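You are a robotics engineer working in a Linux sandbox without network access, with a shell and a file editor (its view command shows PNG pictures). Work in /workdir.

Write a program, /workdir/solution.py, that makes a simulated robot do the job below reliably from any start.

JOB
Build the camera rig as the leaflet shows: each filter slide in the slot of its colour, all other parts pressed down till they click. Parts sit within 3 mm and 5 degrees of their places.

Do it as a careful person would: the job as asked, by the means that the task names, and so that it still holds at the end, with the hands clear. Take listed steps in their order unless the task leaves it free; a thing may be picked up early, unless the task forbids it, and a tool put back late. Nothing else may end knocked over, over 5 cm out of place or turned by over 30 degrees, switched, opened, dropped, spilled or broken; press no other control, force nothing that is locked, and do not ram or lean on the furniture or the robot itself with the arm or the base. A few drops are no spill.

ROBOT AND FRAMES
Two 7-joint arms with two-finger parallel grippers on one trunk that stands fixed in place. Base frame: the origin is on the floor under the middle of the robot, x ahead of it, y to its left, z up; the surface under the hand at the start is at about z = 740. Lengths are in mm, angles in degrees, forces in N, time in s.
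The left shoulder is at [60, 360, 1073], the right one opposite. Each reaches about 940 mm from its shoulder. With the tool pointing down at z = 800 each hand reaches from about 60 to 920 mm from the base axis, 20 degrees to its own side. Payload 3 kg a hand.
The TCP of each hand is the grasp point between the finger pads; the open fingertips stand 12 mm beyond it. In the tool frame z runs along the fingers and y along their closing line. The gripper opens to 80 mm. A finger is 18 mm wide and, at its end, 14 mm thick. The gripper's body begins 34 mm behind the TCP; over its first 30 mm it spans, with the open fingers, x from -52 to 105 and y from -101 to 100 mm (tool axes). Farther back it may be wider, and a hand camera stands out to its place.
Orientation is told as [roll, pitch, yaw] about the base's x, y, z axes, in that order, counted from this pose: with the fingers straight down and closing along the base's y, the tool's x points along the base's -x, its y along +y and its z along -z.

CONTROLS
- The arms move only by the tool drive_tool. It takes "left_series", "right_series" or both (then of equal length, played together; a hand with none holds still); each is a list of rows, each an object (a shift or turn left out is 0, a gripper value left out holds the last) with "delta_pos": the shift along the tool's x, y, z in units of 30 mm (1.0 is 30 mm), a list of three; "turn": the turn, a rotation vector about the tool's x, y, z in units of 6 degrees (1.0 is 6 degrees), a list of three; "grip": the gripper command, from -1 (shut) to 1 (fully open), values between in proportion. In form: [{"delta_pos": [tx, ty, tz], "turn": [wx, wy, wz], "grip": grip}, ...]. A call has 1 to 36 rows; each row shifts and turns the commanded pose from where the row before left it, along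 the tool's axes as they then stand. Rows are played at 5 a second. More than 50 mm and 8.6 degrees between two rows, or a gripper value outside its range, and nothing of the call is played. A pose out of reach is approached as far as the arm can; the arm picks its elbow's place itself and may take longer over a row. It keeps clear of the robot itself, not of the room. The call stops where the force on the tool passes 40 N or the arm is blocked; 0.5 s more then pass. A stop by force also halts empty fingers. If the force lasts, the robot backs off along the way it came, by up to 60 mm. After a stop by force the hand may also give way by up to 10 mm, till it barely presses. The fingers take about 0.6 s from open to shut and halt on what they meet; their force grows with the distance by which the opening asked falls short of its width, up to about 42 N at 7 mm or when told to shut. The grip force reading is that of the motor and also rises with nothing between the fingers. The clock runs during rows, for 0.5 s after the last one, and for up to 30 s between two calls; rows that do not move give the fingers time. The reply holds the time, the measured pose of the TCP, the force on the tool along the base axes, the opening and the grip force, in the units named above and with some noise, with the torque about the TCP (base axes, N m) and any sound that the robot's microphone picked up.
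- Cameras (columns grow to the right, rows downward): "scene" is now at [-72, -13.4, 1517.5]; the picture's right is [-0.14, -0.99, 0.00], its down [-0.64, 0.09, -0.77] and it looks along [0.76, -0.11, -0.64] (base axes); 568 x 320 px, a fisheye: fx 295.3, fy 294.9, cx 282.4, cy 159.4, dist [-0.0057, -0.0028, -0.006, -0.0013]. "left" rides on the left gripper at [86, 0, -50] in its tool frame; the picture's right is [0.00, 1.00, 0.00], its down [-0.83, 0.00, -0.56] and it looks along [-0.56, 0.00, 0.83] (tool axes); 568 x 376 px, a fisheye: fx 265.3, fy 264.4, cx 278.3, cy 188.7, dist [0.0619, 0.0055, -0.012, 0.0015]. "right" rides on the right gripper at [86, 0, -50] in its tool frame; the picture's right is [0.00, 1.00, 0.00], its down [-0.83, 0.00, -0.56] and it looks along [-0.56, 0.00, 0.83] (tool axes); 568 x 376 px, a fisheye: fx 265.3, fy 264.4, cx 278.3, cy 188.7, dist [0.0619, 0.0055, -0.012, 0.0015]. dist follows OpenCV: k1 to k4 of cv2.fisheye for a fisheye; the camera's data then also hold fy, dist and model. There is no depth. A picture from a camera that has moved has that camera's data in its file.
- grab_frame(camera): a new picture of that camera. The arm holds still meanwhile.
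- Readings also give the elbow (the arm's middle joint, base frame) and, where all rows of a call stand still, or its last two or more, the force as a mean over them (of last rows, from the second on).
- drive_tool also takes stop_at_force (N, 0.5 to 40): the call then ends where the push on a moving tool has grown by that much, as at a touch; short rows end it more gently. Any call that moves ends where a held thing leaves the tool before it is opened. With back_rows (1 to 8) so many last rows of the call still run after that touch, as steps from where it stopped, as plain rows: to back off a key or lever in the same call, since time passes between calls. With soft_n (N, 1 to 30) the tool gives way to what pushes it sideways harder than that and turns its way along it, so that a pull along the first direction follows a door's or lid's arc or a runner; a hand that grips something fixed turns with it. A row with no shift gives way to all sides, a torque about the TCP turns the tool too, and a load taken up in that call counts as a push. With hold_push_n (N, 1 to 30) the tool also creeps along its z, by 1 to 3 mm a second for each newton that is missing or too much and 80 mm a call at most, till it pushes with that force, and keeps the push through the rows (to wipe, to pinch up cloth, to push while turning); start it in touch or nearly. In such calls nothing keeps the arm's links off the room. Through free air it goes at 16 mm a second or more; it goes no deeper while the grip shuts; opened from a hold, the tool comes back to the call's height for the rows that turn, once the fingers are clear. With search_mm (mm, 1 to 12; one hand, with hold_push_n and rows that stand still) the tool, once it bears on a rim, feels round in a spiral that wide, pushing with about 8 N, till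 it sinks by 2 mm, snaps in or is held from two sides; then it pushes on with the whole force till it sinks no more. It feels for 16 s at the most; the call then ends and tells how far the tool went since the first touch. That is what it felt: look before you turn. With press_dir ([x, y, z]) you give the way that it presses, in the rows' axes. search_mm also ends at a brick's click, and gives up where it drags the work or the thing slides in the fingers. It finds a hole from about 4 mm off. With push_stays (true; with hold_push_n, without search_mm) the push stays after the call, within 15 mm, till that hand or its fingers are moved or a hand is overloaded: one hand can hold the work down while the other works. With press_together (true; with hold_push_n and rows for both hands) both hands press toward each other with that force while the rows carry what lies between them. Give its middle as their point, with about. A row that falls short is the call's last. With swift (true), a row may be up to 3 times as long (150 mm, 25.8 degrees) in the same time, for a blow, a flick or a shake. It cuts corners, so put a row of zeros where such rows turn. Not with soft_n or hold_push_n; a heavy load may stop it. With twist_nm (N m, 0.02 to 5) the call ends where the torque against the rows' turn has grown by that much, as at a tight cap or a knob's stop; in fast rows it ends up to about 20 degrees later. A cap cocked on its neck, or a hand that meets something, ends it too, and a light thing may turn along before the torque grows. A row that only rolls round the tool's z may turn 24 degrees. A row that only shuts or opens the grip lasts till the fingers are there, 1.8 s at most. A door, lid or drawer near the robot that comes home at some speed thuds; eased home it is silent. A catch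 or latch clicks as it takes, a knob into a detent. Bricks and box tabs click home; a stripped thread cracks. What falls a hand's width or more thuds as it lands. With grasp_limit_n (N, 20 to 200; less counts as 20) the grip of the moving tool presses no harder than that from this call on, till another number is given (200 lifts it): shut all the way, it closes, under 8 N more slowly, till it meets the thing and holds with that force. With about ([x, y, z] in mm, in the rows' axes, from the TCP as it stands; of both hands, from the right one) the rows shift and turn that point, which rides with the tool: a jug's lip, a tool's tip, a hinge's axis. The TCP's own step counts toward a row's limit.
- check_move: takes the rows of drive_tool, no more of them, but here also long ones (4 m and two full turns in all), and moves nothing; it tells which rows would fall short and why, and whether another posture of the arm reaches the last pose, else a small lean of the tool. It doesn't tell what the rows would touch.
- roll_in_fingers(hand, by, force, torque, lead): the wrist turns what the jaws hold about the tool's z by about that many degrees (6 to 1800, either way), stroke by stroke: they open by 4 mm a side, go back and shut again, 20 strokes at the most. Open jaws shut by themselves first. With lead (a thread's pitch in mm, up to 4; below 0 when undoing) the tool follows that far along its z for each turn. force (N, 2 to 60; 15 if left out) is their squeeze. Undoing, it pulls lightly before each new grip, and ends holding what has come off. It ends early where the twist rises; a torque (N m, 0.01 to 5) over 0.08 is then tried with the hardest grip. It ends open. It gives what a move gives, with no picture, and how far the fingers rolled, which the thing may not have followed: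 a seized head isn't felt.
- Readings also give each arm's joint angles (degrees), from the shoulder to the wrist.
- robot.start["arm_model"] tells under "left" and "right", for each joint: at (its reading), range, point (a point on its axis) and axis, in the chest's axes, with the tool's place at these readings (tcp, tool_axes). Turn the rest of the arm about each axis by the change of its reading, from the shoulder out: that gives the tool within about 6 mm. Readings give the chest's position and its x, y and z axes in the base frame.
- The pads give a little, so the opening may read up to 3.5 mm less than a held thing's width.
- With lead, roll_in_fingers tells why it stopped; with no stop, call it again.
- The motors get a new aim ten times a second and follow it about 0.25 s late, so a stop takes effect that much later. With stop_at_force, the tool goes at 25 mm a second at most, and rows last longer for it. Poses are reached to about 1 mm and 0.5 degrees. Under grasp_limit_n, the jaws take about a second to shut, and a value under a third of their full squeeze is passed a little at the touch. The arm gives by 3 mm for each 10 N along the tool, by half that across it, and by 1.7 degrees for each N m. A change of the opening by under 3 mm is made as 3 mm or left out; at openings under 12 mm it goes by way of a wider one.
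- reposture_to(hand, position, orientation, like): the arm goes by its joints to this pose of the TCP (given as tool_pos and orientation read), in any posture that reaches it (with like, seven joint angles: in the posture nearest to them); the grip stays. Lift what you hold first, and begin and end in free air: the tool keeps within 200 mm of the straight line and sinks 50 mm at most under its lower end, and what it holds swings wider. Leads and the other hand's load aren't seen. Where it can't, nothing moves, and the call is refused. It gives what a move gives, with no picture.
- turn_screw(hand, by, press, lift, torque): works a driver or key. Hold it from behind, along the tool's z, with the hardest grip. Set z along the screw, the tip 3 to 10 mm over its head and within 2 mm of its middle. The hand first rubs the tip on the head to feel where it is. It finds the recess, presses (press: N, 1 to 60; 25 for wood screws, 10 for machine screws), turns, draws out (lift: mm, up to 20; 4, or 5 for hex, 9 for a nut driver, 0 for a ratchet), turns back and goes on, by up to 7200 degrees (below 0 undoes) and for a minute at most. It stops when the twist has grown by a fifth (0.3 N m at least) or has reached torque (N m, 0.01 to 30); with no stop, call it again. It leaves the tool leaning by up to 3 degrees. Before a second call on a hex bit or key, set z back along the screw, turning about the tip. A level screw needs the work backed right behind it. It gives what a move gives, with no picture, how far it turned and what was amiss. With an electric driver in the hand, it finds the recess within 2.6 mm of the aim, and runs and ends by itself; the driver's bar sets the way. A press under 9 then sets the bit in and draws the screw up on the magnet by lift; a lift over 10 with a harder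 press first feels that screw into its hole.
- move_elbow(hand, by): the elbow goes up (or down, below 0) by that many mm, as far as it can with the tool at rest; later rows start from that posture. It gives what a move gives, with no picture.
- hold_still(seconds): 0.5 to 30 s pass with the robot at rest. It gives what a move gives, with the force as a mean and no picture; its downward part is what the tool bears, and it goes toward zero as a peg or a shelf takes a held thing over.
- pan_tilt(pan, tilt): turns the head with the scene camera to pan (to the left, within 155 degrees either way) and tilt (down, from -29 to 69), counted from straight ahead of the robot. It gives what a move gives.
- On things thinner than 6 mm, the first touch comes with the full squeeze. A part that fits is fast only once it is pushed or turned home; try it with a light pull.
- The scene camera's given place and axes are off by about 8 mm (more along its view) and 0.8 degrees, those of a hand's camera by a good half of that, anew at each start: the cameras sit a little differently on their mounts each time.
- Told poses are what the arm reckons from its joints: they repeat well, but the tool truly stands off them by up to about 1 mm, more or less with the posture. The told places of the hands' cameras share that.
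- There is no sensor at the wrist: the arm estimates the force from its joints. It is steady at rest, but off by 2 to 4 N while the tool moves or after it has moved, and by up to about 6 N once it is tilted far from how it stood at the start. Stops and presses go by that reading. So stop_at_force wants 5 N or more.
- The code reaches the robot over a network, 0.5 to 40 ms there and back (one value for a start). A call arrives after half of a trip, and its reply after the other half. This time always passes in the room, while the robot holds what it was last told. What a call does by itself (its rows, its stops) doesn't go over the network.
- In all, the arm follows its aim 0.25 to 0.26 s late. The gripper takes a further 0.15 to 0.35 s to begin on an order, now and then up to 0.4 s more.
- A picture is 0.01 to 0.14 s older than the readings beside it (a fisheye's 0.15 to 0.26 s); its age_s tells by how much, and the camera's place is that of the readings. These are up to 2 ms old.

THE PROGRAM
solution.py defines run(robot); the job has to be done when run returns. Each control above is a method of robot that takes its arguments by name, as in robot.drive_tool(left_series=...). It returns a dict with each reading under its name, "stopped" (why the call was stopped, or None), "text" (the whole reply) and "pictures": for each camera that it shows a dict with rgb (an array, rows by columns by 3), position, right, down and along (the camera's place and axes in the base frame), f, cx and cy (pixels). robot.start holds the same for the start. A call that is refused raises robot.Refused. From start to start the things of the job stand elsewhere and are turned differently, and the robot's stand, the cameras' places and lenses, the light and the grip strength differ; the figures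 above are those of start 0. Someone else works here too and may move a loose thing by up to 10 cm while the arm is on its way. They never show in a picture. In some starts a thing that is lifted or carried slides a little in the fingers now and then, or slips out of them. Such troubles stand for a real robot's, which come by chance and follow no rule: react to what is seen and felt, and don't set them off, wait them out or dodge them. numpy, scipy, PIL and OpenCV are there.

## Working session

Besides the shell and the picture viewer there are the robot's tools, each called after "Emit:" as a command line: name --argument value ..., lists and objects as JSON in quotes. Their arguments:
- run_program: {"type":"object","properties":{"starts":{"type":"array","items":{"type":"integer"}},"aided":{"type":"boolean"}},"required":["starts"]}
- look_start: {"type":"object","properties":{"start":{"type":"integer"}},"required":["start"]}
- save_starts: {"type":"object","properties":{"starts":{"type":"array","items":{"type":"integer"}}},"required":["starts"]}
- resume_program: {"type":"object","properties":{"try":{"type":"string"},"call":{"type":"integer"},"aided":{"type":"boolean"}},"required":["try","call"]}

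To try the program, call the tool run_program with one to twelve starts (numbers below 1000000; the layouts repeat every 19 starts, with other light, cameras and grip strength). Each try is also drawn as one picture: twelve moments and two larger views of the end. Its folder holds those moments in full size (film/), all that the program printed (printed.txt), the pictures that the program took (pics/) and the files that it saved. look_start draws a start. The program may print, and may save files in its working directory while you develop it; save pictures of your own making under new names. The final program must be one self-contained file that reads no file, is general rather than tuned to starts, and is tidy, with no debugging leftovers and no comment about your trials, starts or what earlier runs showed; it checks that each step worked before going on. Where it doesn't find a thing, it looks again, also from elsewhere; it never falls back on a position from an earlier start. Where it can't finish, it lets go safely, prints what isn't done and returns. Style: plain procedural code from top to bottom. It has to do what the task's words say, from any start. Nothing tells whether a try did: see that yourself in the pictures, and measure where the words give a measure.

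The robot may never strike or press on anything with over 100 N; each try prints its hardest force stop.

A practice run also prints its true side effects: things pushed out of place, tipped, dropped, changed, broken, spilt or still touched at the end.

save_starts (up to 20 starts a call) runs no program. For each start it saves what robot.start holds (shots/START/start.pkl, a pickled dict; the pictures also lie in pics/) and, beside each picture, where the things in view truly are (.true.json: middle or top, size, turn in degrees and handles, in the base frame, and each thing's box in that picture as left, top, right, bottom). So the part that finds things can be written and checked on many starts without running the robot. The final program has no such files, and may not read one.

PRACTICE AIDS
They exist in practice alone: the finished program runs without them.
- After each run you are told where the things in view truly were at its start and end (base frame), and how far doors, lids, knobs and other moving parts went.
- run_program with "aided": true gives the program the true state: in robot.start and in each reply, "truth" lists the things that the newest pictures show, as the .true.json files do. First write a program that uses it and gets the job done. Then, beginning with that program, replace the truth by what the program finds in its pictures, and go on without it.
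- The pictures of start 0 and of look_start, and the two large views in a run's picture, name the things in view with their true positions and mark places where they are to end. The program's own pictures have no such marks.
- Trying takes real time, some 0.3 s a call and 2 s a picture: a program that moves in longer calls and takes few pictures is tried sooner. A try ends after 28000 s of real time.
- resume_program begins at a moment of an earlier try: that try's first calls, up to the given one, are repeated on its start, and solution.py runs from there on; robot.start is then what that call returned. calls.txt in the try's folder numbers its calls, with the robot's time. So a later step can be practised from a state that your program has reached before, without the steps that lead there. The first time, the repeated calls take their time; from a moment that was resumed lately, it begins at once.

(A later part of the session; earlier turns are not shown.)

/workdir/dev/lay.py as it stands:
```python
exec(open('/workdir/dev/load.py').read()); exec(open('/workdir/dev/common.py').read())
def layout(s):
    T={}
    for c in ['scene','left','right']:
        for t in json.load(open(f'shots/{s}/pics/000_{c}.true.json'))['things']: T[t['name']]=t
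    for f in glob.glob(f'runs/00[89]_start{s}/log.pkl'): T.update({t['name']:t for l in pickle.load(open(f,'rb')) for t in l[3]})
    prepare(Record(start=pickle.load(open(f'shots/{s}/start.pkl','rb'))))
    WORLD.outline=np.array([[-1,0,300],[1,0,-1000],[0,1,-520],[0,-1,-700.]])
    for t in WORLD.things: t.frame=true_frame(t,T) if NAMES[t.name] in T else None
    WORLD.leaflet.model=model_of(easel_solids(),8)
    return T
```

Emit:
run_program --starts '[54,55,56,58,59,60,61,62,63,64,66,70]' --aided true

```text
start 54: the program ran to its end; ended at 815 s after 574 calls; force stops 0; side effects: none; picture: runs/023_start54/film.png
truly, at the start (base frame, mm): camera table stand middle [517.0, -2.0, 764.0], turned -153.0 degrees; orange filter slide middle [639.0, -389.0, 794.0], turned -108.0 degrees; blue filter slide middle [655.0, -343.0, 794.0], turned -108.0 degrees; box camera middle [483.0, 283.0, 768.0], turned -162.0 degrees; block battery middle [671.0, 486.0, 758.0], turned -138.0 degrees; matte box middle [587.0, -210.0, 767.0], turned -155.0 degrees; carrying handle middle [803.0, 100.0, 756.0], turned -13.0 degrees; field monitor middle [737.0, -29.0, 751.0], turned -91.0 degrees; slotted holder middle [647.0, -366.0, 750.0], turned -108.0 degrees
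truly, at the end (base frame, mm): camera table stand middle [517.0, -2.0, 764.0], turned -153.0 degrees; orange filter slide middle [426.0, -49.0, 836.0], turned -152.0 degrees; blue filter slide middle [410.0, -58.0, 836.0], turned -152.0 degrees; box camera middle [504.0, -9.0, 821.0], turned -153.0 degrees; block battery middle [608.0, 45.0, 810.0], turned 28.0 degrees; matte box middle [410.0, -57.0, 820.0], turned -152.0 degrees; carrying handle middle [535.0, 7.0, 879.0], turned -153.0 degrees; field monitor middle [510.0, -5.0, 934.0], turned -153.0 degrees; slotted holder middle [647.0, -366.0, 750.0], turned -108.0 degrees
off camera True [-10.   -0.6  43.5   1. ]
off battery True [-102.2    0.2   35.3    1. ]
off matte box True [112.2   0.   35.3   1. ]
off blue slide True [121.2   0.4  47.5   1. ]
off orange slide True [101.9   0.4  46.9   1. ]
off handle True [-14.9  -0.2 113.8   1. ]
off monitor True [  8.2  -0.2 158.5   1. ]
The rig is built.
clock 815.0 calls 574 cpu 152.407908477

start 55: the program ran to its end; ended at 793 s after 571 calls; force stops 0; side effects: none; picture: runs/023_start55/film.png
truly, at the start (base frame, mm): camera table stand middle [535.0, -40.0, 764.0], turned 8.0 degrees; orange filter slide middle [678.0, -565.0, 794.0], turned -71.0 degrees; blue filter slide middle [662.0, -520.0, 794.0], turned -71.0 degrees; box camera middle [739.0, 143.0, 768.0], turned 84.0 degrees; block battery middle [499.0, 143.0, 758.0], turned 78.0 degrees; matte box middle [673.0, -280.0, 767.0], turned 116.0 degrees; carrying handle middle [615.0, 345.0, 756.0], turned -47.0 degrees; field monitor middle [658.0, -417.0, 751.0], turned -102.0 degrees
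truly, at the end (base frame, mm): camera table stand middle [535.0, -40.0, 764.0], turned 8.0 degrees; orange filter slide middle [637.0, -27.0, 836.0], turned 8.0 degrees; blue filter slide middle [655.0, -25.0, 836.0], turned 8.0 degrees; box camera middle [550.0, -38.0, 821.0], turned 7.0 degrees; block battery middle [434.0, -54.0, 810.0], turned -172.0 degrees; matte box middle [655.0, -25.0, 820.0], turned 8.0 degrees; carrying handle middle [515.0, -43.0, 879.0], turned 7.0 degrees; field monitor middle [543.0, -39.0, 934.0], turned 8.0 degrees
off camera True [-10.   0.  43.   1.]
off battery True [-102.1    0.1   35.6    1. ]
off matte box True [112.5  -0.1  35.    1. ]
off blue slide True [121.4   0.4  47.6   1. ]
off orange slide True [101.2   0.1  47.6   1. ]
off handle True [-15.1  -0.5 114.5   1. ]
off monitor True [  7.7   0.3 158.6   1. ]
The rig is built.
clock 792.9 calls 571 cpu 142.574399411

start 56: the program ran to its end; ended at 1029 s after 730 calls; force stops 0; side effects: none; picture: runs/023_start56/film.png
truly, at the start (base frame, mm): camera table stand middle [633.0, 43.0, 764.0], turned -16.0 degrees; orange filter slide middle [547.0, -468.0, 794.0], turned -78.0 degrees; blue filter slide middle [537.0, -421.0, 794.0], turned -78.0 degrees; box camera middle [655.0, 263.0, 768.0], turned 168.0 degrees; block battery middle [814.0, 337.0, 758.0], turned -8.0 degrees; matte box middle [526.0, -267.0, 767.0], turned 98.0 degrees; carrying handle middle [699.0, -139.0, 756.0], turned 120.0 degrees; field monitor middle [683.0, -283.0, 751.0], turned -145.0 degrees; slotted holder middle [542.0, -445.0, 750.0], turned -78.0 degrees
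truly, at the end (base frame, mm): camera table stand middle [633.0, 43.0, 764.0], turned -16.0 degrees; orange filter slide middle [731.0, 15.0, 836.0], turned -16.0 degrees; blue filter slide middle [749.0, 10.0, 836.0], turned -16.0 degrees; box camera middle [647.0, 39.0, 821.0], turned -16.0 degrees; block battery middle [535.0, 71.0, 810.0], turned 164.0 degrees; matte box middle [749.0, 10.0, 820.0], turned -16.0 degrees; carrying handle middle [614.0, 49.0, 879.0], turned -15.0 degrees; field monitor middle [641.0, 41.0, 934.0], turned -16.0 degrees; slotted holder middle [542.0, -445.0, 750.0], turned -78.0 degrees
off camera True [-10.4  -0.2  42.8   1. ]
off battery True [-101.1   -0.4   35.6    1. ]
off matte box True [112.5   0.3  35.    1. ]
off blue slide True [122.3  -0.3  47.2   1. ]
the orange slide has left the fingers; trying again
off orange slide True [102.3   0.4  47.    1. ]
off handle True [-14.7   0.2 114.1   1. ]
the left hand missed the monitor; trying again
the left hand missed the monitor; trying again
the left hand missed the monitor; trying again
off monitor True [  7.8   0.2 158.5   1. ]
The rig is built.
clock 1029.5 calls 730 cpu 192.411050465

start 58: the program ran to its end; ended at 830 s after 592 calls; force stops 0; side effects: none; picture: runs/023_start58/film.png
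truly, at the start (base frame, mm): camera table stand middle [576.0, -51.0, 764.0], turned 162.0 degrees; orange filter slide middle [603.0, -423.0, 794.0], turned -108.0 degrees; blue filter slide middle [618.0, -378.0, 794.0], turned -108.0 degrees; box camera middle [591.0, 220.0, 768.0], turned 153.0 degrees; block battery middle [817.0, 343.0, 758.0], turned 33.0 degrees; matte box middle [592.0, -238.0, 767.0], turned -107.0 degrees; carrying handle middle [704.0, 103.0, 756.0], turned 9.0 degrees; field monitor middle [742.0, -414.0, 751.0], turned -109.0 degrees; leaflet middle [884.0, -73.0, 873.0], turned -85.0 degrees; slotted holder middle [611.0, -401.0, 750.0], turned -108.0 degrees
truly, at the end (base frame, mm): camera table stand middle [576.0, -51.0, 764.0], turned 162.0 degrees; orange filter slide middle [479.0, -19.0, 836.0], turned -18.0 degrees; blue filter slide middle [460.0, -13.0, 836.0], turned -18.0 degrees; box camera middle [562.0, -46.0, 821.0], turned 162.0 degrees; block battery middle [674.0, -82.0, 810.0], turned 162.0 degrees; matte box middle [462.0, -13.0, 820.0], turned 162.0 degrees; carrying handle middle [595.0, -57.0, 879.0], turned 162.0 degrees; field monitor middle [568.0, -48.0, 934.0], turned 162.0 degrees; slotted holder middle [611.0, -401.0, 750.0], turned -108.0 degrees
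off camera True [-9.7 -0.6 43.6  1. ]
off battery True [-102.9   -0.1   36.     1. ]
off matte box True [113.   -0.2  34.7   1. ]
off blue slide True [123.5   0.4  47.    1. ]
off orange slide True [104.1  -0.1  47.1   1. ]
off handle True [-14.1  -0.1 114.5   1. ]
off monitor True [  8.7  -0.2 158.4   1. ]
The rig is built.
clock 830.1 calls 592 cpu 151.33729931

start 59: the program ran to its end; ended at 799 s after 576 calls; force stops 0; side effects: none; picture: runs/023_start59/film.png
truly, at the start (base frame, mm): camera table stand middle [545.0, -84.0, 764.0], turned 86.0 degrees; orange filter slide middle [575.0, -430.0, 794.0], turned -83.0 degrees; blue filter slide middle [570.0, -382.0, 794.0], turned -83.0 degrees; box camera middle [468.0, 176.0, 768.0], turned 13.0 degrees; block battery middle [827.0, 175.0, 758.0], turned -25.0 degrees; matte box middle [729.0, -127.0, 767.0], turned 112.0 degrees; carrying handle middle [599.0, 190.0, 756.0], turned -85.0 degrees; field monitor middle [815.0, -447.0, 751.0], turned -10.0 degrees; slotted holder middle [572.0, -406.0, 750.0], turned -83.0 degrees; leaflet middle [927.0, -149.0, 873.0], turned -91.0 degrees
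truly, at the end (base frame, mm): camera table stand middle [545.0, -84.0, 764.0], turned 86.0 degrees; orange filter slide middle [552.0, 19.0, 836.0], turned -93.0 degrees; blue filter slide middle [553.0, 38.0, 836.0], turned -94.0 degrees; box camera middle [546.0, -69.0, 821.0], turned 87.0 degrees; block battery middle [539.0, -185.0, 810.0], turned -94.0 degrees; matte box middle [553.0, 37.0, 820.0], turned 87.0 degrees; carrying handle middle [544.0, -104.0, 879.0], turned 87.0 degrees; field monitor middle [546.0, -76.0, 934.0], turned 86.0 degrees; slotted holder middle [572.0, -406.0, 750.0], turned -83.0 degrees
off camera True [-10.6  -0.2  43.6   1. ]
off battery True [-103.5    0.2   35.3    1. ]
off matte box True [112.   -0.4  35.1   1. ]
off blue slide True [122.5  -0.3  46.8   1. ]
off orange slide True [103.9  -0.8  46.8   1. ]
off handle True [-15.4   0.4 114.1   1. ]
off monitor True [  8.2  -0.2 158.5   1. ]
The rig is built.
clock 799.4 calls 576 cpu 142.09419772

start 60: the program ran to its end; ended at 850 s after 602 calls; force stops 0; side effects: none; picture: runs/023_start60/film.png
truly, at the start (base frame, mm): camera table stand middle [606.0, 27.0, 764.0], turned 42.0 degrees; orange filter slide middle [592.0, -422.0, 794.0], turned -59.0 degrees; blue filter slide middle [568.0, -381.0, 794.0], turned -59.0 degrees; box camera middle [523.0, 316.0, 768.0], turned 54.0 degrees; block battery middle [687.0, 386.0, 758.0], turned 48.0 degrees; matte box middle [475.0, -269.0, 767.0], turned -78.0 degrees; carrying handle middle [675.0, 233.0, 756.0], turned -154.0 degrees; field monitor middle [651.0, -179.0, 751.0], turned 5.0 degrees; slotted holder middle [580.0, -402.0, 750.0], turned -59.0 degrees
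truly, at the end (base frame, mm): camera table stand middle [606.0, 27.0, 764.0], turned 42.0 degrees; orange filter slide middle [682.0, 95.0, 836.0], turned 42.0 degrees; blue filter slide middle [696.0, 109.0, 836.0], turned -138.0 degrees; box camera middle [617.0, 37.0, 821.0], turned 42.0 degrees; block battery middle [530.0, -41.0, 810.0], turned -138.0 degrees; matte box middle [695.0, 108.0, 820.0], turned 42.0 degrees; carrying handle middle [591.0, 14.0, 879.0], turned 42.0 degrees; field monitor middle [612.0, 33.0, 934.0], turned 42.0 degrees; slotted holder middle [580.0, -402.0, 750.0], turned -59.0 degrees
off camera True [-10.    0.3  43.3   1. ]
off battery True [-101.6    0.3   35.7    1. ]
off matte box True [112.   -0.3  35.2   1. ]
off blue slide True [122.6   0.4  47.4   1. ]
off orange slide True [102.1  -0.3  47.6   1. ]
off handle True [-15.1   0.2 114.4   1. ]
off monitor True [  8.3   0.4 158.6   1. ]
The rig is built.
clock 850.3 calls 602 cpu 152.275038962

start 61: the program ran to its end; ended at 867 s after 610 calls; force stops 0; side effects: none; picture: runs/023_start61/film.png
truly, at the start (base frame, mm): camera table stand middle [616.0, -196.0, 764.0], turned -171.0 degrees; orange filter slide middle [623.0, -547.0, 794.0], turned -77.0 degrees; blue filter slide middle [612.0, -501.0, 794.0], turned -77.0 degrees; box camera middle [630.0, 153.0, 768.0], turned -155.0 degrees; block battery middle [781.0, 312.0, 758.0], turned -42.0 degrees; matte box middle [557.0, -365.0, 767.0], turned -135.0 degrees; carrying handle middle [638.0, -18.0, 756.0], turned 43.0 degrees; field monitor middle [882.0, -314.0, 751.0], turned -100.0 degrees; slotted holder middle [618.0, -524.0, 750.0], turned -77.0 degrees
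truly, at the end (base frame, mm): camera table stand middle [616.0, -196.0, 764.0], turned -171.0 degrees; orange filter slide middle [514.0, -212.0, 836.0], turned 9.0 degrees; blue filter slide middle [495.0, -214.0, 836.0], turned 9.0 degrees; box camera middle [601.0, -198.0, 821.0], turned -171.0 degrees; block battery middle [716.0, -180.0, 810.0], turned -171.0 degrees; matte box middle [496.0, -214.0, 820.0], turned -171.0 degrees; carrying handle middle [635.0, -192.0, 879.0], turned -171.0 degrees; field monitor middle [608.0, -197.0, 934.0], turned -171.0 degrees; slotted holder middle [618.0, -524.0, 750.0], turned -77.0 degrees
off camera True [-10.5   0.7  43.1   1. ]
off battery True [-103.6    0.4   35.6    1. ]
off matte box True [112.3  -0.   35.    1. ]
off blue slide True [123.6   0.1  47.    1. ]
off orange slide True [104.1   0.6  46.9   1. ]
off handle True [-14.9   0.7 114.6   1. ]
the right arm finds no free way; trying again
off monitor True [  8.2   0.4 158.3   1. ]
The rig is built.
clock 867.0 calls 610 cpu 167.888052372

start 62: the program ran to its end; ended at 835 s after 606 calls; force stops 0; side effects: none; picture: runs/023_start62/film.png
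truly, at the start (base frame, mm): camera table stand middle [545.0, -57.0, 764.0], turned 174.0 degrees; orange filter slide middle [613.0, -518.0, 794.0], turned -100.0 degrees; blue filter slide middle [621.0, -471.0, 794.0], turned -100.0 degrees; box camera middle [625.0, 269.0, 768.0], turned -162.0 degrees; block battery middle [588.0, 142.0, 758.0], turned 41.0 degrees; matte box middle [461.0, -341.0, 784.0], turned -72.0 degrees; carrying handle middle [719.0, 138.0, 756.0], turned -17.0 degrees; field monitor middle [730.0, -292.0, 751.0], turned -135.0 degrees; leaflet middle [930.0, -69.0, 873.0], turned -91.0 degrees
truly, at the end (base frame, mm): camera table stand middle [545.0, -57.0, 764.0], turned 174.0 degrees; orange filter slide middle [443.0, -45.0, 836.0], turned -6.0 degrees; blue filter slide middle [424.0, -43.0, 836.0], turned -6.0 degrees; box camera middle [530.0, -55.0, 821.0], turned 173.0 degrees; block battery middle [646.0, -67.0, 810.0], turned 173.0 degrees; matte box middle [425.0, -44.0, 820.0], turned 174.0 degrees; carrying handle middle [565.0, -59.0, 879.0], turned 174.0 degrees; field monitor middle [537.0, -56.0, 934.0], turned 173.0 degrees; slotted holder middle [617.0, -494.0, 750.0], turned -100.0 degrees
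off camera True [-10.3   0.5  42.9   1. ]
off battery True [-100.7   -0.2   35.7    1. ]
off matte box True [111.9   0.5  35.    1. ]
off blue slide True [121.8   0.1  46.8   1. ]
off orange slide True [104.   -0.6  47.2   1. ]
off handle True [-15.1   0.7 114.8   1. ]
off monitor True [  7.5  -1.4 157.7   1. ]
The rig is built.
clock 835.2 calls 606 cpu 146.832874678

start 63: the program ran to its end; ended at 1157 s after 800 calls; force stops 0; side effects: none; picture: runs/023_start63/film.png
truly, at the start (base frame, mm): camera table stand middle [522.0, 258.0, 764.0], turned -137.0 degrees; orange filter slide middle [675.0, -360.0, 794.0], turned -66.0 degrees; blue filter slide middle [655.0, -316.0, 794.0], turned -66.0 degrees; box camera middle [740.0, 145.0, 768.0], turned 92.0 degrees; block battery middle [619.0, 511.0, 758.0], turned 101.0 degrees; matte box middle [566.0, -46.0, 767.0], turned 56.0 degrees; carrying handle middle [720.0, -45.0, 756.0], turned -139.0 degrees; field monitor middle [725.0, -191.0, 751.0], turned 92.0 degrees; slotted holder middle [665.0, -338.0, 750.0], turned -66.0 degrees; leaflet middle [914.0, 68.0, 873.0], turned -85.0 degrees
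truly, at the end (base frame, mm): camera table stand middle [522.0, 258.0, 764.0], turned -137.0 degrees; orange filter slide middle [446.0, 188.0, 836.0], turned 43.0 degrees; blue filter slide middle [433.0, 175.0, 836.0], turned 43.0 degrees; box camera middle [511.0, 248.0, 821.0], turned -137.0 degrees; block battery middle [597.0, 327.0, 810.0], turned -137.0 degrees; matte box middle [434.0, 176.0, 820.0], turned -137.0 degrees; carrying handle middle [537.0, 271.0, 879.0], turned -137.0 degrees; field monitor middle [516.0, 252.0, 934.0], turned -137.0 degrees
truly, parts that move: light switch rocker turns from -7 (shut) to 7 (open) degrees: 7 at the start, 7 to 7 on the way, 7 at the end
the camera has shifted in the fingers; trying again
off camera True [-9.3 -0.5 42.8  1. ]
the battery has left the fingers; trying again
off battery True [-102.9   -0.3   35.7    1. ]
off matte box True [112.2  -0.   34.9   1. ]
off blue slide True [123.9   0.3  47.4   1. ]
off orange slide True [104.6  -0.1  47.5   1. ]
the handle has left the fingers; trying again
off handle True [-15.9  -0.4 114.6   1. ]
off monitor True [  7.9  -1.1 158.    1. ]
The rig is built.
clock 1156.9 calls 800 cpu 215.945660634

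start 64: the program ran to its end; ended at 789 s after 574 calls; force stops 0; side effects: none; picture: runs/023_start64/film.png
truly, at the start (base frame, mm): camera table stand middle [531.0, -11.0, 764.0], turned 127.0 degrees; orange filter slide middle [677.0, -411.0, 794.0], turned -85.0 degrees; blue filter slide middle [673.0, -363.0, 794.0], turned -85.0 degrees; box camera middle [560.0, 290.0, 768.0], turned -135.0 degrees; block battery middle [761.0, 213.0, 758.0], turned 171.0 degrees; matte box middle [653.0, -241.0, 767.0], turned -104.0 degrees; carrying handle middle [759.0, 60.0, 756.0], turned -104.0 degrees; field monitor middle [783.0, -187.0, 751.0], turned 147.0 degrees; slotted holder middle [675.0, -387.0, 750.0], turned -85.0 degrees; leaflet middle [961.0, 54.0, 873.0], turned -92.0 degrees
truly, at the end (base frame, mm): camera table stand middle [531.0, -11.0, 764.0], turned 127.0 degrees; orange filter slide middle [469.0, 71.0, 836.0], turned -53.0 degrees; blue filter slide middle [457.0, 86.0, 836.0], turned -53.0 degrees; box camera middle [522.0, 1.0, 821.0], turned 127.0 degrees; block battery middle [592.0, -92.0, 810.0], turned 127.0 degrees; matte box middle [458.0, 86.0, 820.0], turned 127.0 degrees; carrying handle middle [543.0, -27.0, 879.0], turned 127.0 degrees; field monitor middle [526.0, -4.0, 934.0], turned 127.0 degrees
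off camera True [-10.6   0.2  43.3   1. ]
off battery True [-102.2   -0.    35.1    1. ]
off matte box True [112.8  -0.6  35.2   1. ]
off blue slide True [123.1   0.3  47.5   1. ]
off orange slide True [104.   -0.7  47.9   1. ]
off handle True [-15.1   0.4 114.4   1. ]
off monitor True [  7.9   0.4 158.3   1. ]
The rig is built.
clock 789.4 calls 574 cpu 139.242024776

start 66: the program ran to its end; ended at 979 s after 710 calls; force stops 0; side effects: none; picture: runs/023_start66/film.png
truly, at the start (base frame, mm): camera table stand middle [624.0, -23.0, 764.0], turned 117.0 degrees; orange filter slide middle [792.0, -411.0, 794.0], turned -56.0 degrees; blue filter slide middle [766.0, -371.0, 794.0], turned -56.0 degrees; box camera middle [505.0, 235.0, 768.0], turned 88.0 degrees; block battery middle [676.0, 344.0, 758.0], turned -112.0 degrees; matte box middle [471.0, -313.0, 767.0], turned -170.0 degrees; carrying handle middle [937.0, 315.0, 756.0], turned -115.0 degrees; field monitor middle [761.0, -265.0, 751.0], turned -179.0 degrees
truly, at the end (base frame, mm): camera table stand middle [624.0, -23.0, 764.0], turned 117.0 degrees; orange filter slide middle [578.0, 68.0, 836.0], turned -63.0 degrees; blue filter slide middle [569.0, 86.0, 836.0], turned -63.0 degrees; box camera middle [617.0, -10.0, 821.0], turned 117.0 degrees; block battery middle [671.0, -115.0, 810.0], turned 117.0 degrees; matte box middle [570.0, 84.0, 820.0], turned 117.0 degrees; carrying handle middle [633.0, -41.0, 879.0], turned 117.0 degrees; field monitor middle [621.0, -16.0, 934.0], turned 118.0 degrees
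off camera True [-10.1   0.   43.6   1. ]
off battery True [-103.3    0.6   35.6    1. ]
the matte box is not where it was; trying again
off matte box True [112.2  -0.4  35.5   1. ]
off blue slide True [123.8  -0.1  47.6   1. ]
off orange slide True [103.4  -0.2  48.2   1. ]
off handle True [-15.    0.3 114.5   1. ]
off monitor True [  7.4   0.3 158.1   1. ]
The rig is built.
clock 978.9 calls 710 cpu 173.296406037

start 70: the program ran to its end; ended at 977 s after 671 calls; force stops 0; side effects: none; picture: runs/023_start70/film.png
truly, at the start (base frame, mm): camera table stand middle [667.0, -49.0, 764.0], turned -124.0 degrees; orange filter slide middle [638.0, -313.0, 794.0], turned -87.0 degrees; blue filter slide middle [636.0, -265.0, 794.0], turned -87.0 degrees; box camera middle [562.0, 426.0, 768.0], turned 53.0 degrees; block battery middle [685.0, 232.0, 758.0], turned 23.0 degrees; matte box middle [953.0, -269.0, 767.0], turned 12.0 degrees; carrying handle middle [839.0, 270.0, 756.0], turned -24.0 degrees; field monitor middle [869.0, -93.0, 751.0], turned -64.0 degrees; slotted holder middle [637.0, -289.0, 750.0], turned -87.0 degrees
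truly, at the end (base frame, mm): camera table stand middle [667.0, -49.0, 764.0], turned -124.0 degrees; orange filter slide middle [611.0, -135.0, 836.0], turned -123.0 degrees; blue filter slide middle [599.0, -150.0, 836.0], turned -123.0 degrees; box camera middle [659.0, -62.0, 821.0], turned -124.0 degrees; block battery middle [723.0, 36.0, 810.0], turned 56.0 degrees; matte box middle [600.0, -150.0, 820.0], turned -123.0 degrees; carrying handle middle [678.0, -33.0, 879.0], turned -124.0 degrees; field monitor middle [662.0, -56.0, 934.0], turned -124.0 degrees
off camera True [-9.4  0.8 42.8  1. ]
off battery True [-102.6   -0.2   35.6    1. ]
off matte box True [112.   -0.5  35.4   1. ]
off blue slide True [119.9  -0.4  46.6   1. ]
off orange slide True [101.6   0.   46.9   1. ]
off handle True [-15.5  -0.8 113.6   1. ]
off monitor True [  8.   -0.5 158.    1. ]
The rig is built.
clock 976.9 calls 671 cpu 203.928879036
```

```bash
cd /workdir; ls runs/023_start56; n=$(grep -n "off handle" runs/023_start56/log.txt | cut -d: -f1); tail -n +$n runs/023_start56/log.txt | cut -c1-260 | head -90
```

```text
calls.txt
film
film.png
log.txt
pics
printed.txt
sheet0.jpg
sheet1.jpg
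sheet2.jpg
sheet3.jpg
sheet4.jpg
sheet5.jpg
sheet6.jpg
sheet7.jpg
sheet8.jpg
solution.py
off handle True [-14.7   0.2 114.1   1. ]
   #525 t721 >> locate monitor
   #538 find monitor True 1.60/1.59/1.37 1 places [ 683.6 -282.9  750.2] err [ 0.6  0.1 -0.8] tilt 94
   route monitor 24 cost 11.6 right [34.  9. 42.] o69 c4.3 -> left [-10.   0.  58.] o38 c1.5 tilt 30
   #538 t742 >> pick_up monitor
   #542 t749 right drive_tool {} grip pos [ 628.7 -304.5  845.6] F [-0.7  0.7 -0.1] T [ 14.  -7. -19.] w 68.8 g 0 | 
   #544 track r monitor 0.84/0.87 W102 d [0.3 0.1 0.1] [ 0.2 -0.4 -0.1] err [ 1.   0.2 -0.7] tilt 94
   #546 track r monitor 0.64/0.65 W108 d [-0.1  0.6  0.2] [-0.1  0.  -0.1] err [ 0.8  0.8 -0.5] tilt 94
   #547 t754 right drive_tool {'stop_at_force': 10}  pos [ 652.  -295.3  758.2] F [0. 0. 0.] T [ 19.  -1. -10.] w 68.8 g 0 | 
   #548 t756 right drive_tool {} grip pos [ 651.9 -295.5  758.2] F [-0.1 -0.3  0.3] T [ 20.  -9. -13.] w 57.7 g 33 | 
   #551 track r monitor 0.40/0.60/0.43/0.44/0.53/0.66/0.71/0.67 W52 d [ -1.2  -2.3 -16. ] [-12.8  18.9  -1.8] err [ -0.6  -1.6 -16.7] tilt 94
   route monitor 1 cost 6.9 right [38. 10. 42.] o69 c0.0 -> left [-10.   0.  58.] o38 c1.1 tilt 15
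   #551 t759 >> hand_over monitor
   #556 track r monitor 0.62/0.62 W56 d [ 0.3 -0.4  0.3] [ 0.2 -0.2 -0.3] err [-4.8  9.5 -7.1] tilt 38
   #560 t774 left drive_tool {} grip pos [356.7 -26.8 949.4] F [ 0.4 -0.1  0.9] T [  5.  20. -10.] w 37.8 g 0 | 
   #562 track l monitor 0.04/0.06 W63 d [0. 0. 0.] [0. 0. 0.] err [-5.2  9.6 -7.1] tilt 37
   #563 track r monitor 0.65/0.65 W56 d [-0.3 -0.3  0. ] [-0.  -0.1 -0. ] err [-5.5  9.3 -7.1] tilt 37
   #565 track l monitor 0.03/0.08 W61 d [0. 0. 0.] [0. 0. 0.] err [-5.1  9.3 -6.5] tilt 37
   #566 track r monitor 0.66/0.65 W53 d [-0.1 -0.1  0.1] [-0.   0.1 -0. ] err [-5.3  9.2 -6.4] tilt 37
   #567 t778 left drive_tool {'stop_at_force': 10}  pos [382.4 -56.2 897. ] F [-0.7  0.   0.2] T [ 2. 15.  4.] w 37.8 g 0 | stopped in row 5 (left hand): the force on the tool changed by as much as was asked
   #568 t779 left drive_tool {'stop_at_force': 10}  pos [384.3 -57.7 894.5] F [-0.3  0.8  1.9] T [ -5.  22. -18.] w 37.8 g 0 | stopped in row 3 (left hand): the force on the tool changed by as much as was asked
   #569 t780 left drive_tool {} grip pos [384.5 -57.7 894.2] F [0.4 0.5 1.3] T [  7.  26. -16.] w 37.8 g 0 | 
the left hand missed the monitor; trying again
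   route monitor 1 cost 7.1 right [38. 10. 42.] o69 c0.0 -> left [-10.   0.  58.] o38 c1.6 tilt 30
   #571 t783 >> hand_over monitor
   #577 track r monitor 0.51/0.49 W28 d [-0.3  0.2 -0.5] [-0.8 -0.2  0.3] err [-4.6  8.1 -9.3] tilt 63
   #581 t799 left drive_tool {} grip pos [ 362.9  -64.6 1025.6] F [-0.9 -0.1  1. ] T [ 25.  20. -18.] w 37.8 g 0 | 
   #583 track l monitor 0.17/0.19 W49 d [0. 0. 0.] [0. 0. 0.] err [-4.6  8.1 -9.3] tilt 63
   #584 track r monitor 0.49/0.52 W34 d [-0.   0.2 -0.1] [-0.1 -0.1  0. ] err [-4.6  8.2 -9.4] tilt 63
   #586 track l monitor 0.36/0.15 W14 d [ 0.7 -1.   1.7] [ 0.9  0.6 -0.1] err [-3.9  7.2 -7.6] tilt 63
   #587 t804 left drive_tool {'stop_at_force': 10}  pos [402.4 -96.3 989.7] F [-2.5  0.   1.7] T [7. 1. 6.] w 37.8 g 0 | stopped in row 5 (left hand): the force on the tool changed by as much as was asked
   #588 t805 left drive_tool {'stop_at_force': 10}  pos [405.6 -98.8 987.4] F [ 0.  -0.1  1.1] T [  1.  21. -20.] w 37.8 g 0 | stopped in row 4 (left hand): the force on the tool changed by as much as was asked
   #589 t806 left drive_tool {} grip pos [405.9 -98.8 987.5] F [-1.3 -1.2  0.6] T [-6.  7. -5.] w 37.8 g 0 | 
the left hand missed the monitor; trying again
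   route monitor 1 cost 7.9 right [38.  8. 42.] o69 c0.0 -> left [10.  0. 58.] o38 c1.6 tilt 30
   #591 t809 >> hand_over monitor
   #597 track r monitor 0.73/0.75 W56 d [-0.9  0.4 -0.8] [ 0.  -0.3 -0.2] err [-3.6  8.8 -6.5] tilt 44
   #600 t822 left drive_tool {} grip pos [ 523.   -58.5 1028.2] F [-0.6 -0.1  0.5] T [ -1.   8. -27.] w 37.8 g 0 | 
   #602 track l monitor 0.05/0.03 W61 d [0. 0. 0.] [0. 0. 0.] err [-4.   8.6 -7.3] tilt 44
   #603 track r monitor 0.75/0.76 W56 d [-0.4 -0.3  0.1] [-0.1 -0.2 -0. ] err [-4.4  8.2 -7.2] tilt 44
   #605 track l monitor 0.00/0.01 W33 d [0. 0. 0.] [0. 0. 0.] err [-4.4  8.8 -7.2] tilt 44
   #606 track r monitor 0.76/0.77 W44 d [-0.  -0.3 -0.1] [0.1 0.  0. ] err [-4.4  8.5 -7.3] tilt 44
   #607 t827 left drive_tool {'stop_at_force': 10}  pos [ 533.2 -100.   983.1] F [-2.5  0.1  2.2] T [  0.   9. -16.] w 37.8 g 0 | stopped in row 5 (left hand): the force on the tool changed by as much as was asked
   #608 t828 left drive_tool {'stop_at_force': 10}  pos [ 534.9 -103.1  980.2] F [-1.5  0.7  1.8] T [ -1.  28. -28.] w 37.8 g 0 | stopped in row 4 (left hand): the force on the tool changed by as much as was asked
   #609 t829 left drive_tool {} grip pos [ 534.4 -103.2  979.9] F [-1.1 -0.5  0.9] T [ 16.  -9. -10.] w 37.8 g 0 | 
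the left hand missed the monitor; trying again
   #611 t832 >> put_down monitor
   route monitor 58 cost 9.5 right [34.  5. 42.] o80 c1.6 -> left [-10.   0.  58.] o38 c1.1 tilt 15
   route monitor 46 cost 9.6 right [34.  5. 42.] o80 c1.6 -> left [-10.   0.  58.] o38 c1.1 tilt 15
   route monitor 50 cost 9.6 right [34.  5. 42.] o80 c1.6 -> left [-10.   0.  58.] o38 c1.1 tilt 15
   route monitor 56 cost 9.5 right [34.  5. 42.] o80 c1.6 -> left [-10.   0.  58.] o38 c1.1 tilt 15
   route monitor 50 cost 9.6 right [34.  5. 42.] o80 c1.6 -> left [-10.   0.  58.] o38 c1.1 tilt 15
   route monitor 56 cost 9.7 right [34.  5. 42.] o80 c1.8 -> left [-10.   0.  58.] o38 c1.1 tilt 15
   route monitor 59 cost 9.6 right [34.  5. 42.] o80 c1.8 -> left [ 0.  0. 58.] o38 c1.4 tilt 30
   route monitor 56 cost 9.5 right [34.  5. 42.] o80 c1.6 -> left [-10.   0.  58.] o38 c1.1 tilt 15
   route monitor 56 cost 9.5 right [34.  5. 42.] o80 c1.6 -> left [-10.   0.  58.] o38 c1.1 tilt 15
   route monitor 57 cost 9.3 right [34.  5. 42.] o80 c1.9 -> left [-10.   0.  58.] o38 c1.5 tilt 30
   route monitor 50 cost 9.4 right [34.  5. 42.] o80 c2.0 -> left [-10.   0.  58.] o38 c1.5 tilt 30
   route monitor 58 cost 9.1 right [34.  5. 42.] o80 c1.8 -> left [-10.   0.  58.] o38 c1.5 tilt 30
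   #619 t868 right drive_tool {}  pos [ 502.6 -183.2  812.8] F [ 0.2  1.2 -1.4] T [45. -7. -9.] w 57.7 g 33 | 
   #620 t869 right drive_tool {}  pos [ 502.6 -182.9  811.1] F [ 0.4  1.  -1.6] T [ 25.  -1. -11.] w 57.7 g 33 | 
   #621 t870 right drive_tool {}  pos [ 502.3 -183.1  808.9] F [ 0.1  1.1 -1.5] T [15. -4. -6.] w 57.7 g 33 | 
   #622 t871 right drive_tool {}  pos [ 502.3 -183.1  807.4] F [-0.2  1.3 -1.1] T [ 13. -24. -11.] w 57.7 g 33 | 
   #623 t872 right drive_tool {}  pos [ 502.3 -183.1  805. ] F [-0.7  1.  -0.8] T [ 13. -19. -21.] w 57.7 g 33 | 
   #624 t874 right drive_tool {}  pos [ 502.4 -183.   802.5] F [-0.2  0.6 -0.9] T [ 29. -16. -22.] w 57.7 g 33 | 
   #625 t875 right drive_tool {}  pos [ 502.3 -183.1  801.2] F [-0.7  0.5 -1.2] T [ 14. -13.   1.] w 57.7 g 33 | 
   #626 t876 right drive_tool {}  pos [ 502.3 -183.2  799.5] F [-0.1  0.4 -0.9] T [ 23. -13.  -4.] w 57.7 g 32 | 
   #627 t877 right drive_tool {} grip pos [ 502.3 -183.2  799.6] F [-0.2  0.4  0.1] T [ 23. -20.  -6.] w 68.5 g 0 | 
   #629 t880 >> locate monitor
   #631 t883 right drive_tool {} grip pos [ 496.2 -184.8  928.9] F [ 0.4  0.1 -0.1] T [ 43.   6. -24.] w 79.7 g 0 | 
   #638 find monitor True 1.80/1.42/0.96 1 places [ 519.  -207.2  749.9] err [ 0.   0.8 -1.1] tilt 94
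   #638 t891 >> fetch monitor
   #638 t891 >> draw_near monitor
   #640 t903 right drive_tool {} grip pos [ 514.9 -234.1  867.6] F [0.8 1.  0.5] T [ 16.  -7. -13.] w 0.0 g 26 | 
   #642 t907 right drive_tool {}  pos [ 514.8 -230.3  784.3] F [0.  0.4 0.4] T [ 19. -21.   0.] w 0.0 g 26 | 
   #643 t908 right drive_tool {}  pos [ 514.7 -230.2  782.1] F [0.2 0.1 0.3] T [ 6. -1.  2.] w 0.0 g 25 | 
   #644 t909 right drive_tool {}  pos [ 514.8 -230.1  780.3] F [0.6 0.5 0.3] T [ -6. -12. -13.] w 0.0 g 26 | 
   #645 t910 right drive_tool {}  pos [ 514.7 -230.2  778.9] F [0.6 0.4 2.2] T [5. 3. 1.] w 0.0 g 26 | 
   #646 t911 right drive_tool {}  pos [ 514.7 -230.2  778.8] F [-1.4 -0.3  8.1] T [ 1.  9. -1.] w 0.0 g 26 | 
   #647 t913 right drive_tool {'hold_push_n': 7}  pos [ 553.7 -220.5  778.8] F [-3.7  0.1  8.6] T [  7. -37.  -9.] w 0.0 g 26 | 
   #648 t915 >> locate monitor
   #652 t922 right drive_tool {} grip pos [ 531.7 -187.7  909.5] F [-0.2  0.3 -1.3] T [ 16.  -8. -24.] w 79.7 g 0 | 
   #654 MOVED field monitor [519.0, -208.0, 751.0] 156.0 94 -> [555.0, -199.0, 751.0] 157.0 94
   #658 find monitor True 1.78/1.78/1.48 1 places [ 555.8 -198.   750.1] err [ 0.8  1.  -0.9] tilt 94
   route monitor 33 cost 11.9 right [34. 10. 42.] o69 c4.4 -> left [-10.   0.  58.] o38 c1.7 tilt 30
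   #658 t928 >> pick_up monitor
   #660 t934 right drive_tool {} grip pos [ 508.1 -163.1  845.5] F [-0.3 -0.4  0.4] T [ 38. -15. -25.] w 68.8 g 0 | 
   #662 track r monitor 0.86/0.86 W105 d [ 0.  -1.   0.4] [0.  0.  0.1] err [ 0.8 -0.  -0.5] tilt 94
   #664 track r monitor 0.78/0.78 W116 d [-0.6 -0.2  0.3] [0. 0. 0.] err [ 0.2 -0.2 -0.2] tilt 94
   #665 t939 right drive_tool {'stop_at_force': 10}  pos [ 527.1 -179.5  759.8] F [ 0.4 -0.9  0.5] T [ 37. -13.  -4.] w 68.8 g 0 | 
```

```bash
cd /workdir; grep -n -B14 -A8 "no free way" runs/023_start61/log.txt | cut -c1-260; echo; grep -n -B10 -A10 "not where it was" runs/023_start66/log.txt | cut -c1-260; echo;  grep -n -B10 -A10 "has shifted" runs/023_start63/log.txt | cut -c1-260
```

```text
307-off handle True [-14.9   0.7 114.6   1. ]
308-   #517 t721 >> locate monitor
309-   #521 t732 right drive_tool {} grip pos [ 824.8 -295.8  900.3] F [ 0.  -1.3  1.8] T [-11.  13.   2.] w 79.8 g 0 | 
310-   #527 find monitor True 1.77/1.77/1.49 1 places [ 881.8 -313.7  750.6] err [-0.2  0.3 -0.4] tilt 94
311-   route monitor 3 cost 18.9 right [34.  9. 42.] o69 c6.2 -> left [-33.   0.  42.] o38 c7.2 tilt 90
312-   #527 t738 >> pick_up monitor
313-   #529 t746 right drive_tool {} grip pos [ 858.5 -367.2  845.6] F [ 0.5 -0.5  2.6] T [-37.  24.  21.] w 68.6 g 0 | 
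314-   #531 track r monitor 0.81/0.83 W108 d [0.2 0.1 0.3] [ 0.1 -0.  -0.1] err [ 0.   0.4 -0.1] tilt 94
315-   #533 track r monitor 0.84/0.85 W105 d [-0.2  0.4  0.1] [ 0.  -0.  -0.1] err [-0.1  0.8  0. ] tilt 94
316-   #534 t751 right drive_tool {'stop_at_force': 10}  pos [ 868.9 -345.2  759.6] F [ 1.3 -0.9  2.1] T [-37.  25.   0.] w 68.6 g 0 | 
317-   #535 t752 right drive_tool {} grip pos [ 868.8 -345.2  759.3] F [-0.1  0.1  1.1] T [-45.   8.  -4.] w 57.7 g 40 | 
318-   #538 track r monitor 0.67/0.67 W60 d [-0.4 -0.7 -0.1] [-0.2  0.1  0.1] err [-0.5 -0.8  0. ] tilt 94
319-   route monitor 1 cost 12.7 right [33.  9. 42.] o69 c0.0 -> left [-33.   0.  42.] o38 c7.3 tilt 90
320-   #538 t755 >> hand_over monitor
321:the right arm finds no free way; trying again
322-   route monitor 1 cost 12.7 right [33.  9. 42.] o69 c0.0 -> left [-33.   0.  42.] o38 c7.3 tilt 90
323-   #538 t755 >> hand_over monitor
324-   #543 track r monitor 0.51/0.55 W58 d [-0.9 -6.4  0.4] [-1.5  0.5  0.2] err [-0.9 -6.5  0.7] tilt 66
325-   #546 t783 left drive_tool {} grip pos [489.  111.3 919. ] F [ 1.4 -0.1  2.5] T [ 31. -32. -32.] w 38.4 g 0 | 
326-   #548 track l monitor 0.71/0.80 W60 d [-1.4  1.8 -2.7] [ 1.1 -0.4 -0.6] err [-2.3 -4.8 -2. ] tilt 66
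327-   #550 track l monitor 0.82/0.83 W72 d [ 0.1  1.  -0.2] [ 0.2 -0.2  0. ] err [-2.1 -3.8 -2.2] tilt 66
328-   #551 t787 left drive_tool {'stop_at_force': 10}  pos [447.7  26.8 899.5] F [1.8 0.5 2.7] T [ 36.  -7. -27.] w 38.4 g 0 | 
329-   #552 t789 left drive_tool {} grip pos [447.7  26.8 899.5] F [1.9 0.3 2.8] T [  4.  -2. -29.] w 15.7 g 40 | 

176-   calib stand err [1.  0.2 1.3] tilt 0 battery err [ 0.2 -0.2  1.2] tilt 1 [ 0.2  0.1  0.3 -0.   0.   0. ] [ 0.1 -0.5 -0.1  0.   0.  -0. ]
177-off battery True [-103.3    0.6   35.6    1. ]
178-   #318 t459 >> locate matte box
179-   #328 find matte box True 1.39/1.39/1.29 1 places [ 471.6 -313.1  768.8] err [ 0.6 -0.1  1.8] tilt 90
180-   route matte box 153 cost 11.2 right [35. 30. 88.] o25 c2.1 -> left [  9. -14.  88.] o77 c2.9 tilt 15
181-   #328 t474 >> pick_up matte box
182-   #331 t484 right drive_tool {} grip pos [ 523.1 -358.3  881.7] F [-1.6  1.5  1. ] T [-13. -15.  20.] w 24.5 g 0 | 
183-   #333 track r matte box 0.44/0.45 W489 d [-0.2 -1.  -0.5] [-0.1  0.1 -0.2] err [ 0.4 -1.1  1.3] tilt 90
184-   #335 MOVED matte box [471.0, -313.0, 767.0] -170.0 90 -> [455.0, -243.0, 767.0] 43.0 90
185-   #335 track r matte box 0.10/0.14 W409 d [0. 0. 0.] [0. 0. 0.] err [ 16.4 -71.1   1.3] tilt 90
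186:the matte box is not where it was; trying again
187-   #336 t488 >> locate matte box
188-   #338 t492 right drive_tool {} grip pos [ 440.7 -291.5  944.5] F [-0.1  1.  -1.3] T [ 0. -3.  4.] w 79.8 g 0 | 
189-   #344 find matte box True 1.38/1.21/1.03 1 places [ 456.1 -243.3  768.5] err [ 1.1 -0.3  1.5] tilt 90
190-   #353 find matte box True 1.38/1.38/1.26 1 places [ 455.7 -243.5  769.1] err [ 0.7 -0.5  2.1] tilt 90
191-   route matte box 170 cost 11.2 right [35. 30. 88.] o25 c2.0 -> left [  9. -14.  88.] o77 c3.0 tilt 15
192-   #353 t511 >> pick_up matte box
193-   #355 t520 right drive_tool {} grip pos [ 508.1 -287.5  881.9] F [-0.9  2.2  0.1] T [-22. -20.  39.] w 25.5 g 0 | 
194-   #357 track r matte box 0.46/0.47 W553 d [-0.6  0.1 -0.3] [-0.5 -0.  -0.1] err [ 0.1 -0.4  1.9] tilt 90
195-   #359 track r matte box 0.55/0.55 W450 d [0.1 0.1 0.2] [ 0. -0.  0.] err [ 0.2 -0.3  2.1] tilt 90
196-   #360 t526 right drive_tool {'stop_at_force': 10}  pos [ 503.4 -264.   795.3] F [0.6 1.5 0.8] T [-6. -2. 29.] w 25.5 g 0 | 

26-   #92 track r camera 0.51/0.51 W137 d [-0.2  0.1  1.5] [ 0.   0.1 -0.1] err [-0.6 -0.6  2.8] tilt 49
27-   #93 t157 right drive_tool {'stop_at_force': 10}  pos [562.2  57.6 931.8] F [ 0.6 -1.  -0.9] T [ 27. -22.  -3.] w 79.9 g 0 | 
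28-   #94 t158 right drive_tool {} grip pos [562.4  57.4 931.2] F [ 0.6  0.3 -0.2] T [ 11. -16. -18.] w 56.2 g 39 | 
29-   #95 t160 left drive_tool {} grip pos [609.1  96.6 955.9] F [-2.7  0.6  2.7] T [ 19. -32.  13.] w 79.9 g 0 | 
30-   #100 track r camera 0.44/0.44 W108 d [ 0.  -0.4 -1.1] [ 0.  -0.2 -0. ] err [-1.1 -1.9  2.1] tilt 48
31-   route camera 1 cost 4.5 right [-14.   0.  58.] o78 c0.0 -> right [-14.   0.  58.] o78 c4.5 tilt 0
32-   #100 t167 >> set_in camera
33-   #114 track lr stand 0.42/0.43 W441+206 d [ 0.1  0.3 -0.5] [ 0.  -0.  -0.2] err [-0.5 -0.2  1.4] tilt 0
34-   #114 track lr camera 0.44/0.44 W145+90 d [ 1.   0.3 -3.2] [ 2.3 -2.5  0. ] err [-0.7 -0.4  1.3] tilt 3
35-   calib stand err [-0.5 -0.   1.5] tilt 0 camera err [-0.7 -0.6  1.4] tilt 3 [-0.2  0.2  0.2 -0.  -0.   0. ] [-0.3 -0.2  0.3  0.  -0.   0. ]
36:the camera has shifted in the fingers; trying again
37-   route camera 1 cost 14.0 right [-15.  -0.  59.] o78 c0.0 -> left [ 0.  0. 20.] o78 c7.9 tilt 165
38-   #115 t196 >> hand_over camera
39-   #125 track r camera 0.47/0.47 W108 d [-0.2 -0.8  0.2] [ 0.2  0.1 -0.1] err [ 0.5 -2.   0.2] tilt 87
40-   #128 t222 left drive_tool {} grip pos [620.5 188.3 916.9] F [-1.9  0.3  2.6] T [ 41. -10.  37.] w 79.9 g 0 | 
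41-   #130 track l camera 0.75/0.75 W108 d [-0.1  2.7 -1.9] [-0.6  0.3 -0.6] err [ 0.1  0.  -1.5] tilt 87
42-   #132 track l camera 0.47/0.47 W127 d [-0.6  0.9  1.6] [0.5 0.1 0.2] err [-0.5  1.7  0.1] tilt 87
43-   #133 t227 left drive_tool {'stop_at_force': 10}  pos [627.7 103.  902.3] F [-2.9 -0.3  0.8] T [ 21. -13.  30.] w 79.9 g 0 | 
44-   #134 t229 left drive_tool {} grip pos [628.1 102.9 901.9] F [-3.4 -1.3  1.1] T [ 13. -20.  26.] w 55.8 g 39 | 
45-   #135 t230 right drive_tool {} grip pos [620.4  62.5 917.8] F [1.2 1.8 0.1] T [  4. -22. -19.] w 77.8 g 0 | 
46-   #140 track l camera 0.55/0.56 W71 d [-0.   0.6  0.1] [ 0.4 -0.   0.2] err [-0.5  2.3  0.1] tilt 87
```

```bash
cd /workdir; grep -c "" runs/023_start56/log.txt; grep -o "^   #[0-9]* track\|^   #[0-9]* find" runs/023_start56/log.txt | wc -l; ls runs/023_start56/pics | head -300 | tail -5; cat dev/replay.py dev/common.py dev/load.py
```

```text
445
121
759_right.png
777_left.json
777_left.png
778_right.json
778_right.png
exec(open('/workdir/dev/lay.py').read())
import re
def views_of(run,lo,hi):
    out=[]
    ns=[int(l.split()[0]) for l in open(f'runs/{run}/calls.txt') if 'grab_frame' in l]
    fs=sorted([f for f in glob.glob(f'runs/{run}/pics/*.json') if '/000_' not in f and 'true' not in f],key=lambda f:int(os.path.basename(f).split('_')[0]))
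    for n,f in zip(ns,fs):
        hand=os.path.basename(f)[:-5].split('_')[1]
        if not lo<=n<=hi: continue
        p=json.load(open(f)); p['rgb']=cv2.imread(f[:-4]+'png')[:,:,::-1]
        st=dict(WORLD.state)
        R=Rotation.from_matrix(np.array([p['right'],p['down'],p['along']]).T@np.array([[0,1,0],[-.829,0,-.559],[-.559,0,.829]])).as_matrix()
        for h in HANDS:
            tool=pose(np.array(p['position'])-R@LENS,R) if h==hand else pose([430,SHOULDERS[h][1]*1.3,1120],DOWNWARD)
            st[h+'_tool_pos']=tool[:3,3]; st[h+'_orientation']=Rotation.from_matrix(tool[:3,:3]@DOWNWARD).as_euler('xyz',degrees=True); st[h+'_grip_width']=80
            if h!=hand:
                j=postures(h,tool); st[h+'_joint angles']=j[strain(h,j).argmin()]
        WORLD.state=st
        v=view_of(p,hand); v.n=n; out.append(v)
    return out
def mounts_of(run):
    l=[l for l in open(f'runs/{run}/log.txt') if 'calib' in l][0]
    a=re.findall(r'\[(.*?)\]',l)[-2:]
    WORLD.mounts={h:np.array(x.split(),float) for h,x in zip(HANDS,a)}
_find=find
def find(thing,views,places,*a):
    return _find(thing,views,places,*a)
NAMES={'stand':'camera table stand','camera':'box camera','battery':'block battery','matte box':'matte box','blue slide':'blue filter slide','orange slide':'orange filter slide','handle':'carrying handle','monitor':'field monitor','holder':'slotted holder','leaflet':'leaflet'}
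def overlay(v,things,s=2):
    im=(255*np.clip(v.smooth*0.85,0,1)**0.7*(0.6+0.4*v.valid[...,None])).astype(np.uint8)
    im=cv2.resize(im,None,fx=s,fy=s,interpolation=cv2.INTER_CUBIC)
    for t in things:
        if t.frame is None: continue
        e=visible_edges(t.model,t.frame,v,others(t))
        if not len(e.pixels): continue
        _,q=nearest_peak(*edge_peaks(v,e,4),np.zeros(len(e.pixels)),1)
        for p,g in zip(e.pixels,q): cv2.circle(im,tuple(np.round(((p+.5)*s-.5)*16).astype(int)),10,(0,255,0) if g>0.4 else (255,0,0),-1,cv2.LINE_AA,4)
    return im[::-1,::-1]
def sheet(ims,cols,fn):
    ims=list(ims)
    while len(ims)%cols: ims.append(ims[0]*0)
    cv2.imwrite(fn,np.vstack([np.hstack(ims[i:i+cols]) for i in range(0,len(ims),cols)])[:,:,::-1])
def true_frame(t,T):
    tr=T[NAMES[t.name]]; n=t.name
    R={'camera':turn(X*90),'battery':turn(Y*90),'matte box':turn(-Y*90) if tr['tilt']>45 else np.eye(3),'handle':turn(-Y*5)@turn(X*90),'monitor':turn(X*94)}.get(n,np.eye(3))
    if n=='leaflet': return pose([*tr['centre'][:2],740],turn(Z*tr['yaw']))
    return pose(tr['centre'],turn(Z*tr['yaw'])@R)@pose(-t.model.middle)
import sys,pickle,time,glob,json,os; sys.path.insert(0,'/workdir/dev')
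_src=''.join(open(f).read() for f in sorted(glob.glob('/workdir/src/*.py')))
open('/tmp/joined.py','w').write(_src)
exec(compile(_src,'/tmp/joined.py','exec'))
np.set_printoptions(precision=2,suppress=True,linewidth=200)
```

View /workdir/runs/023_start56/sheet6.jpg

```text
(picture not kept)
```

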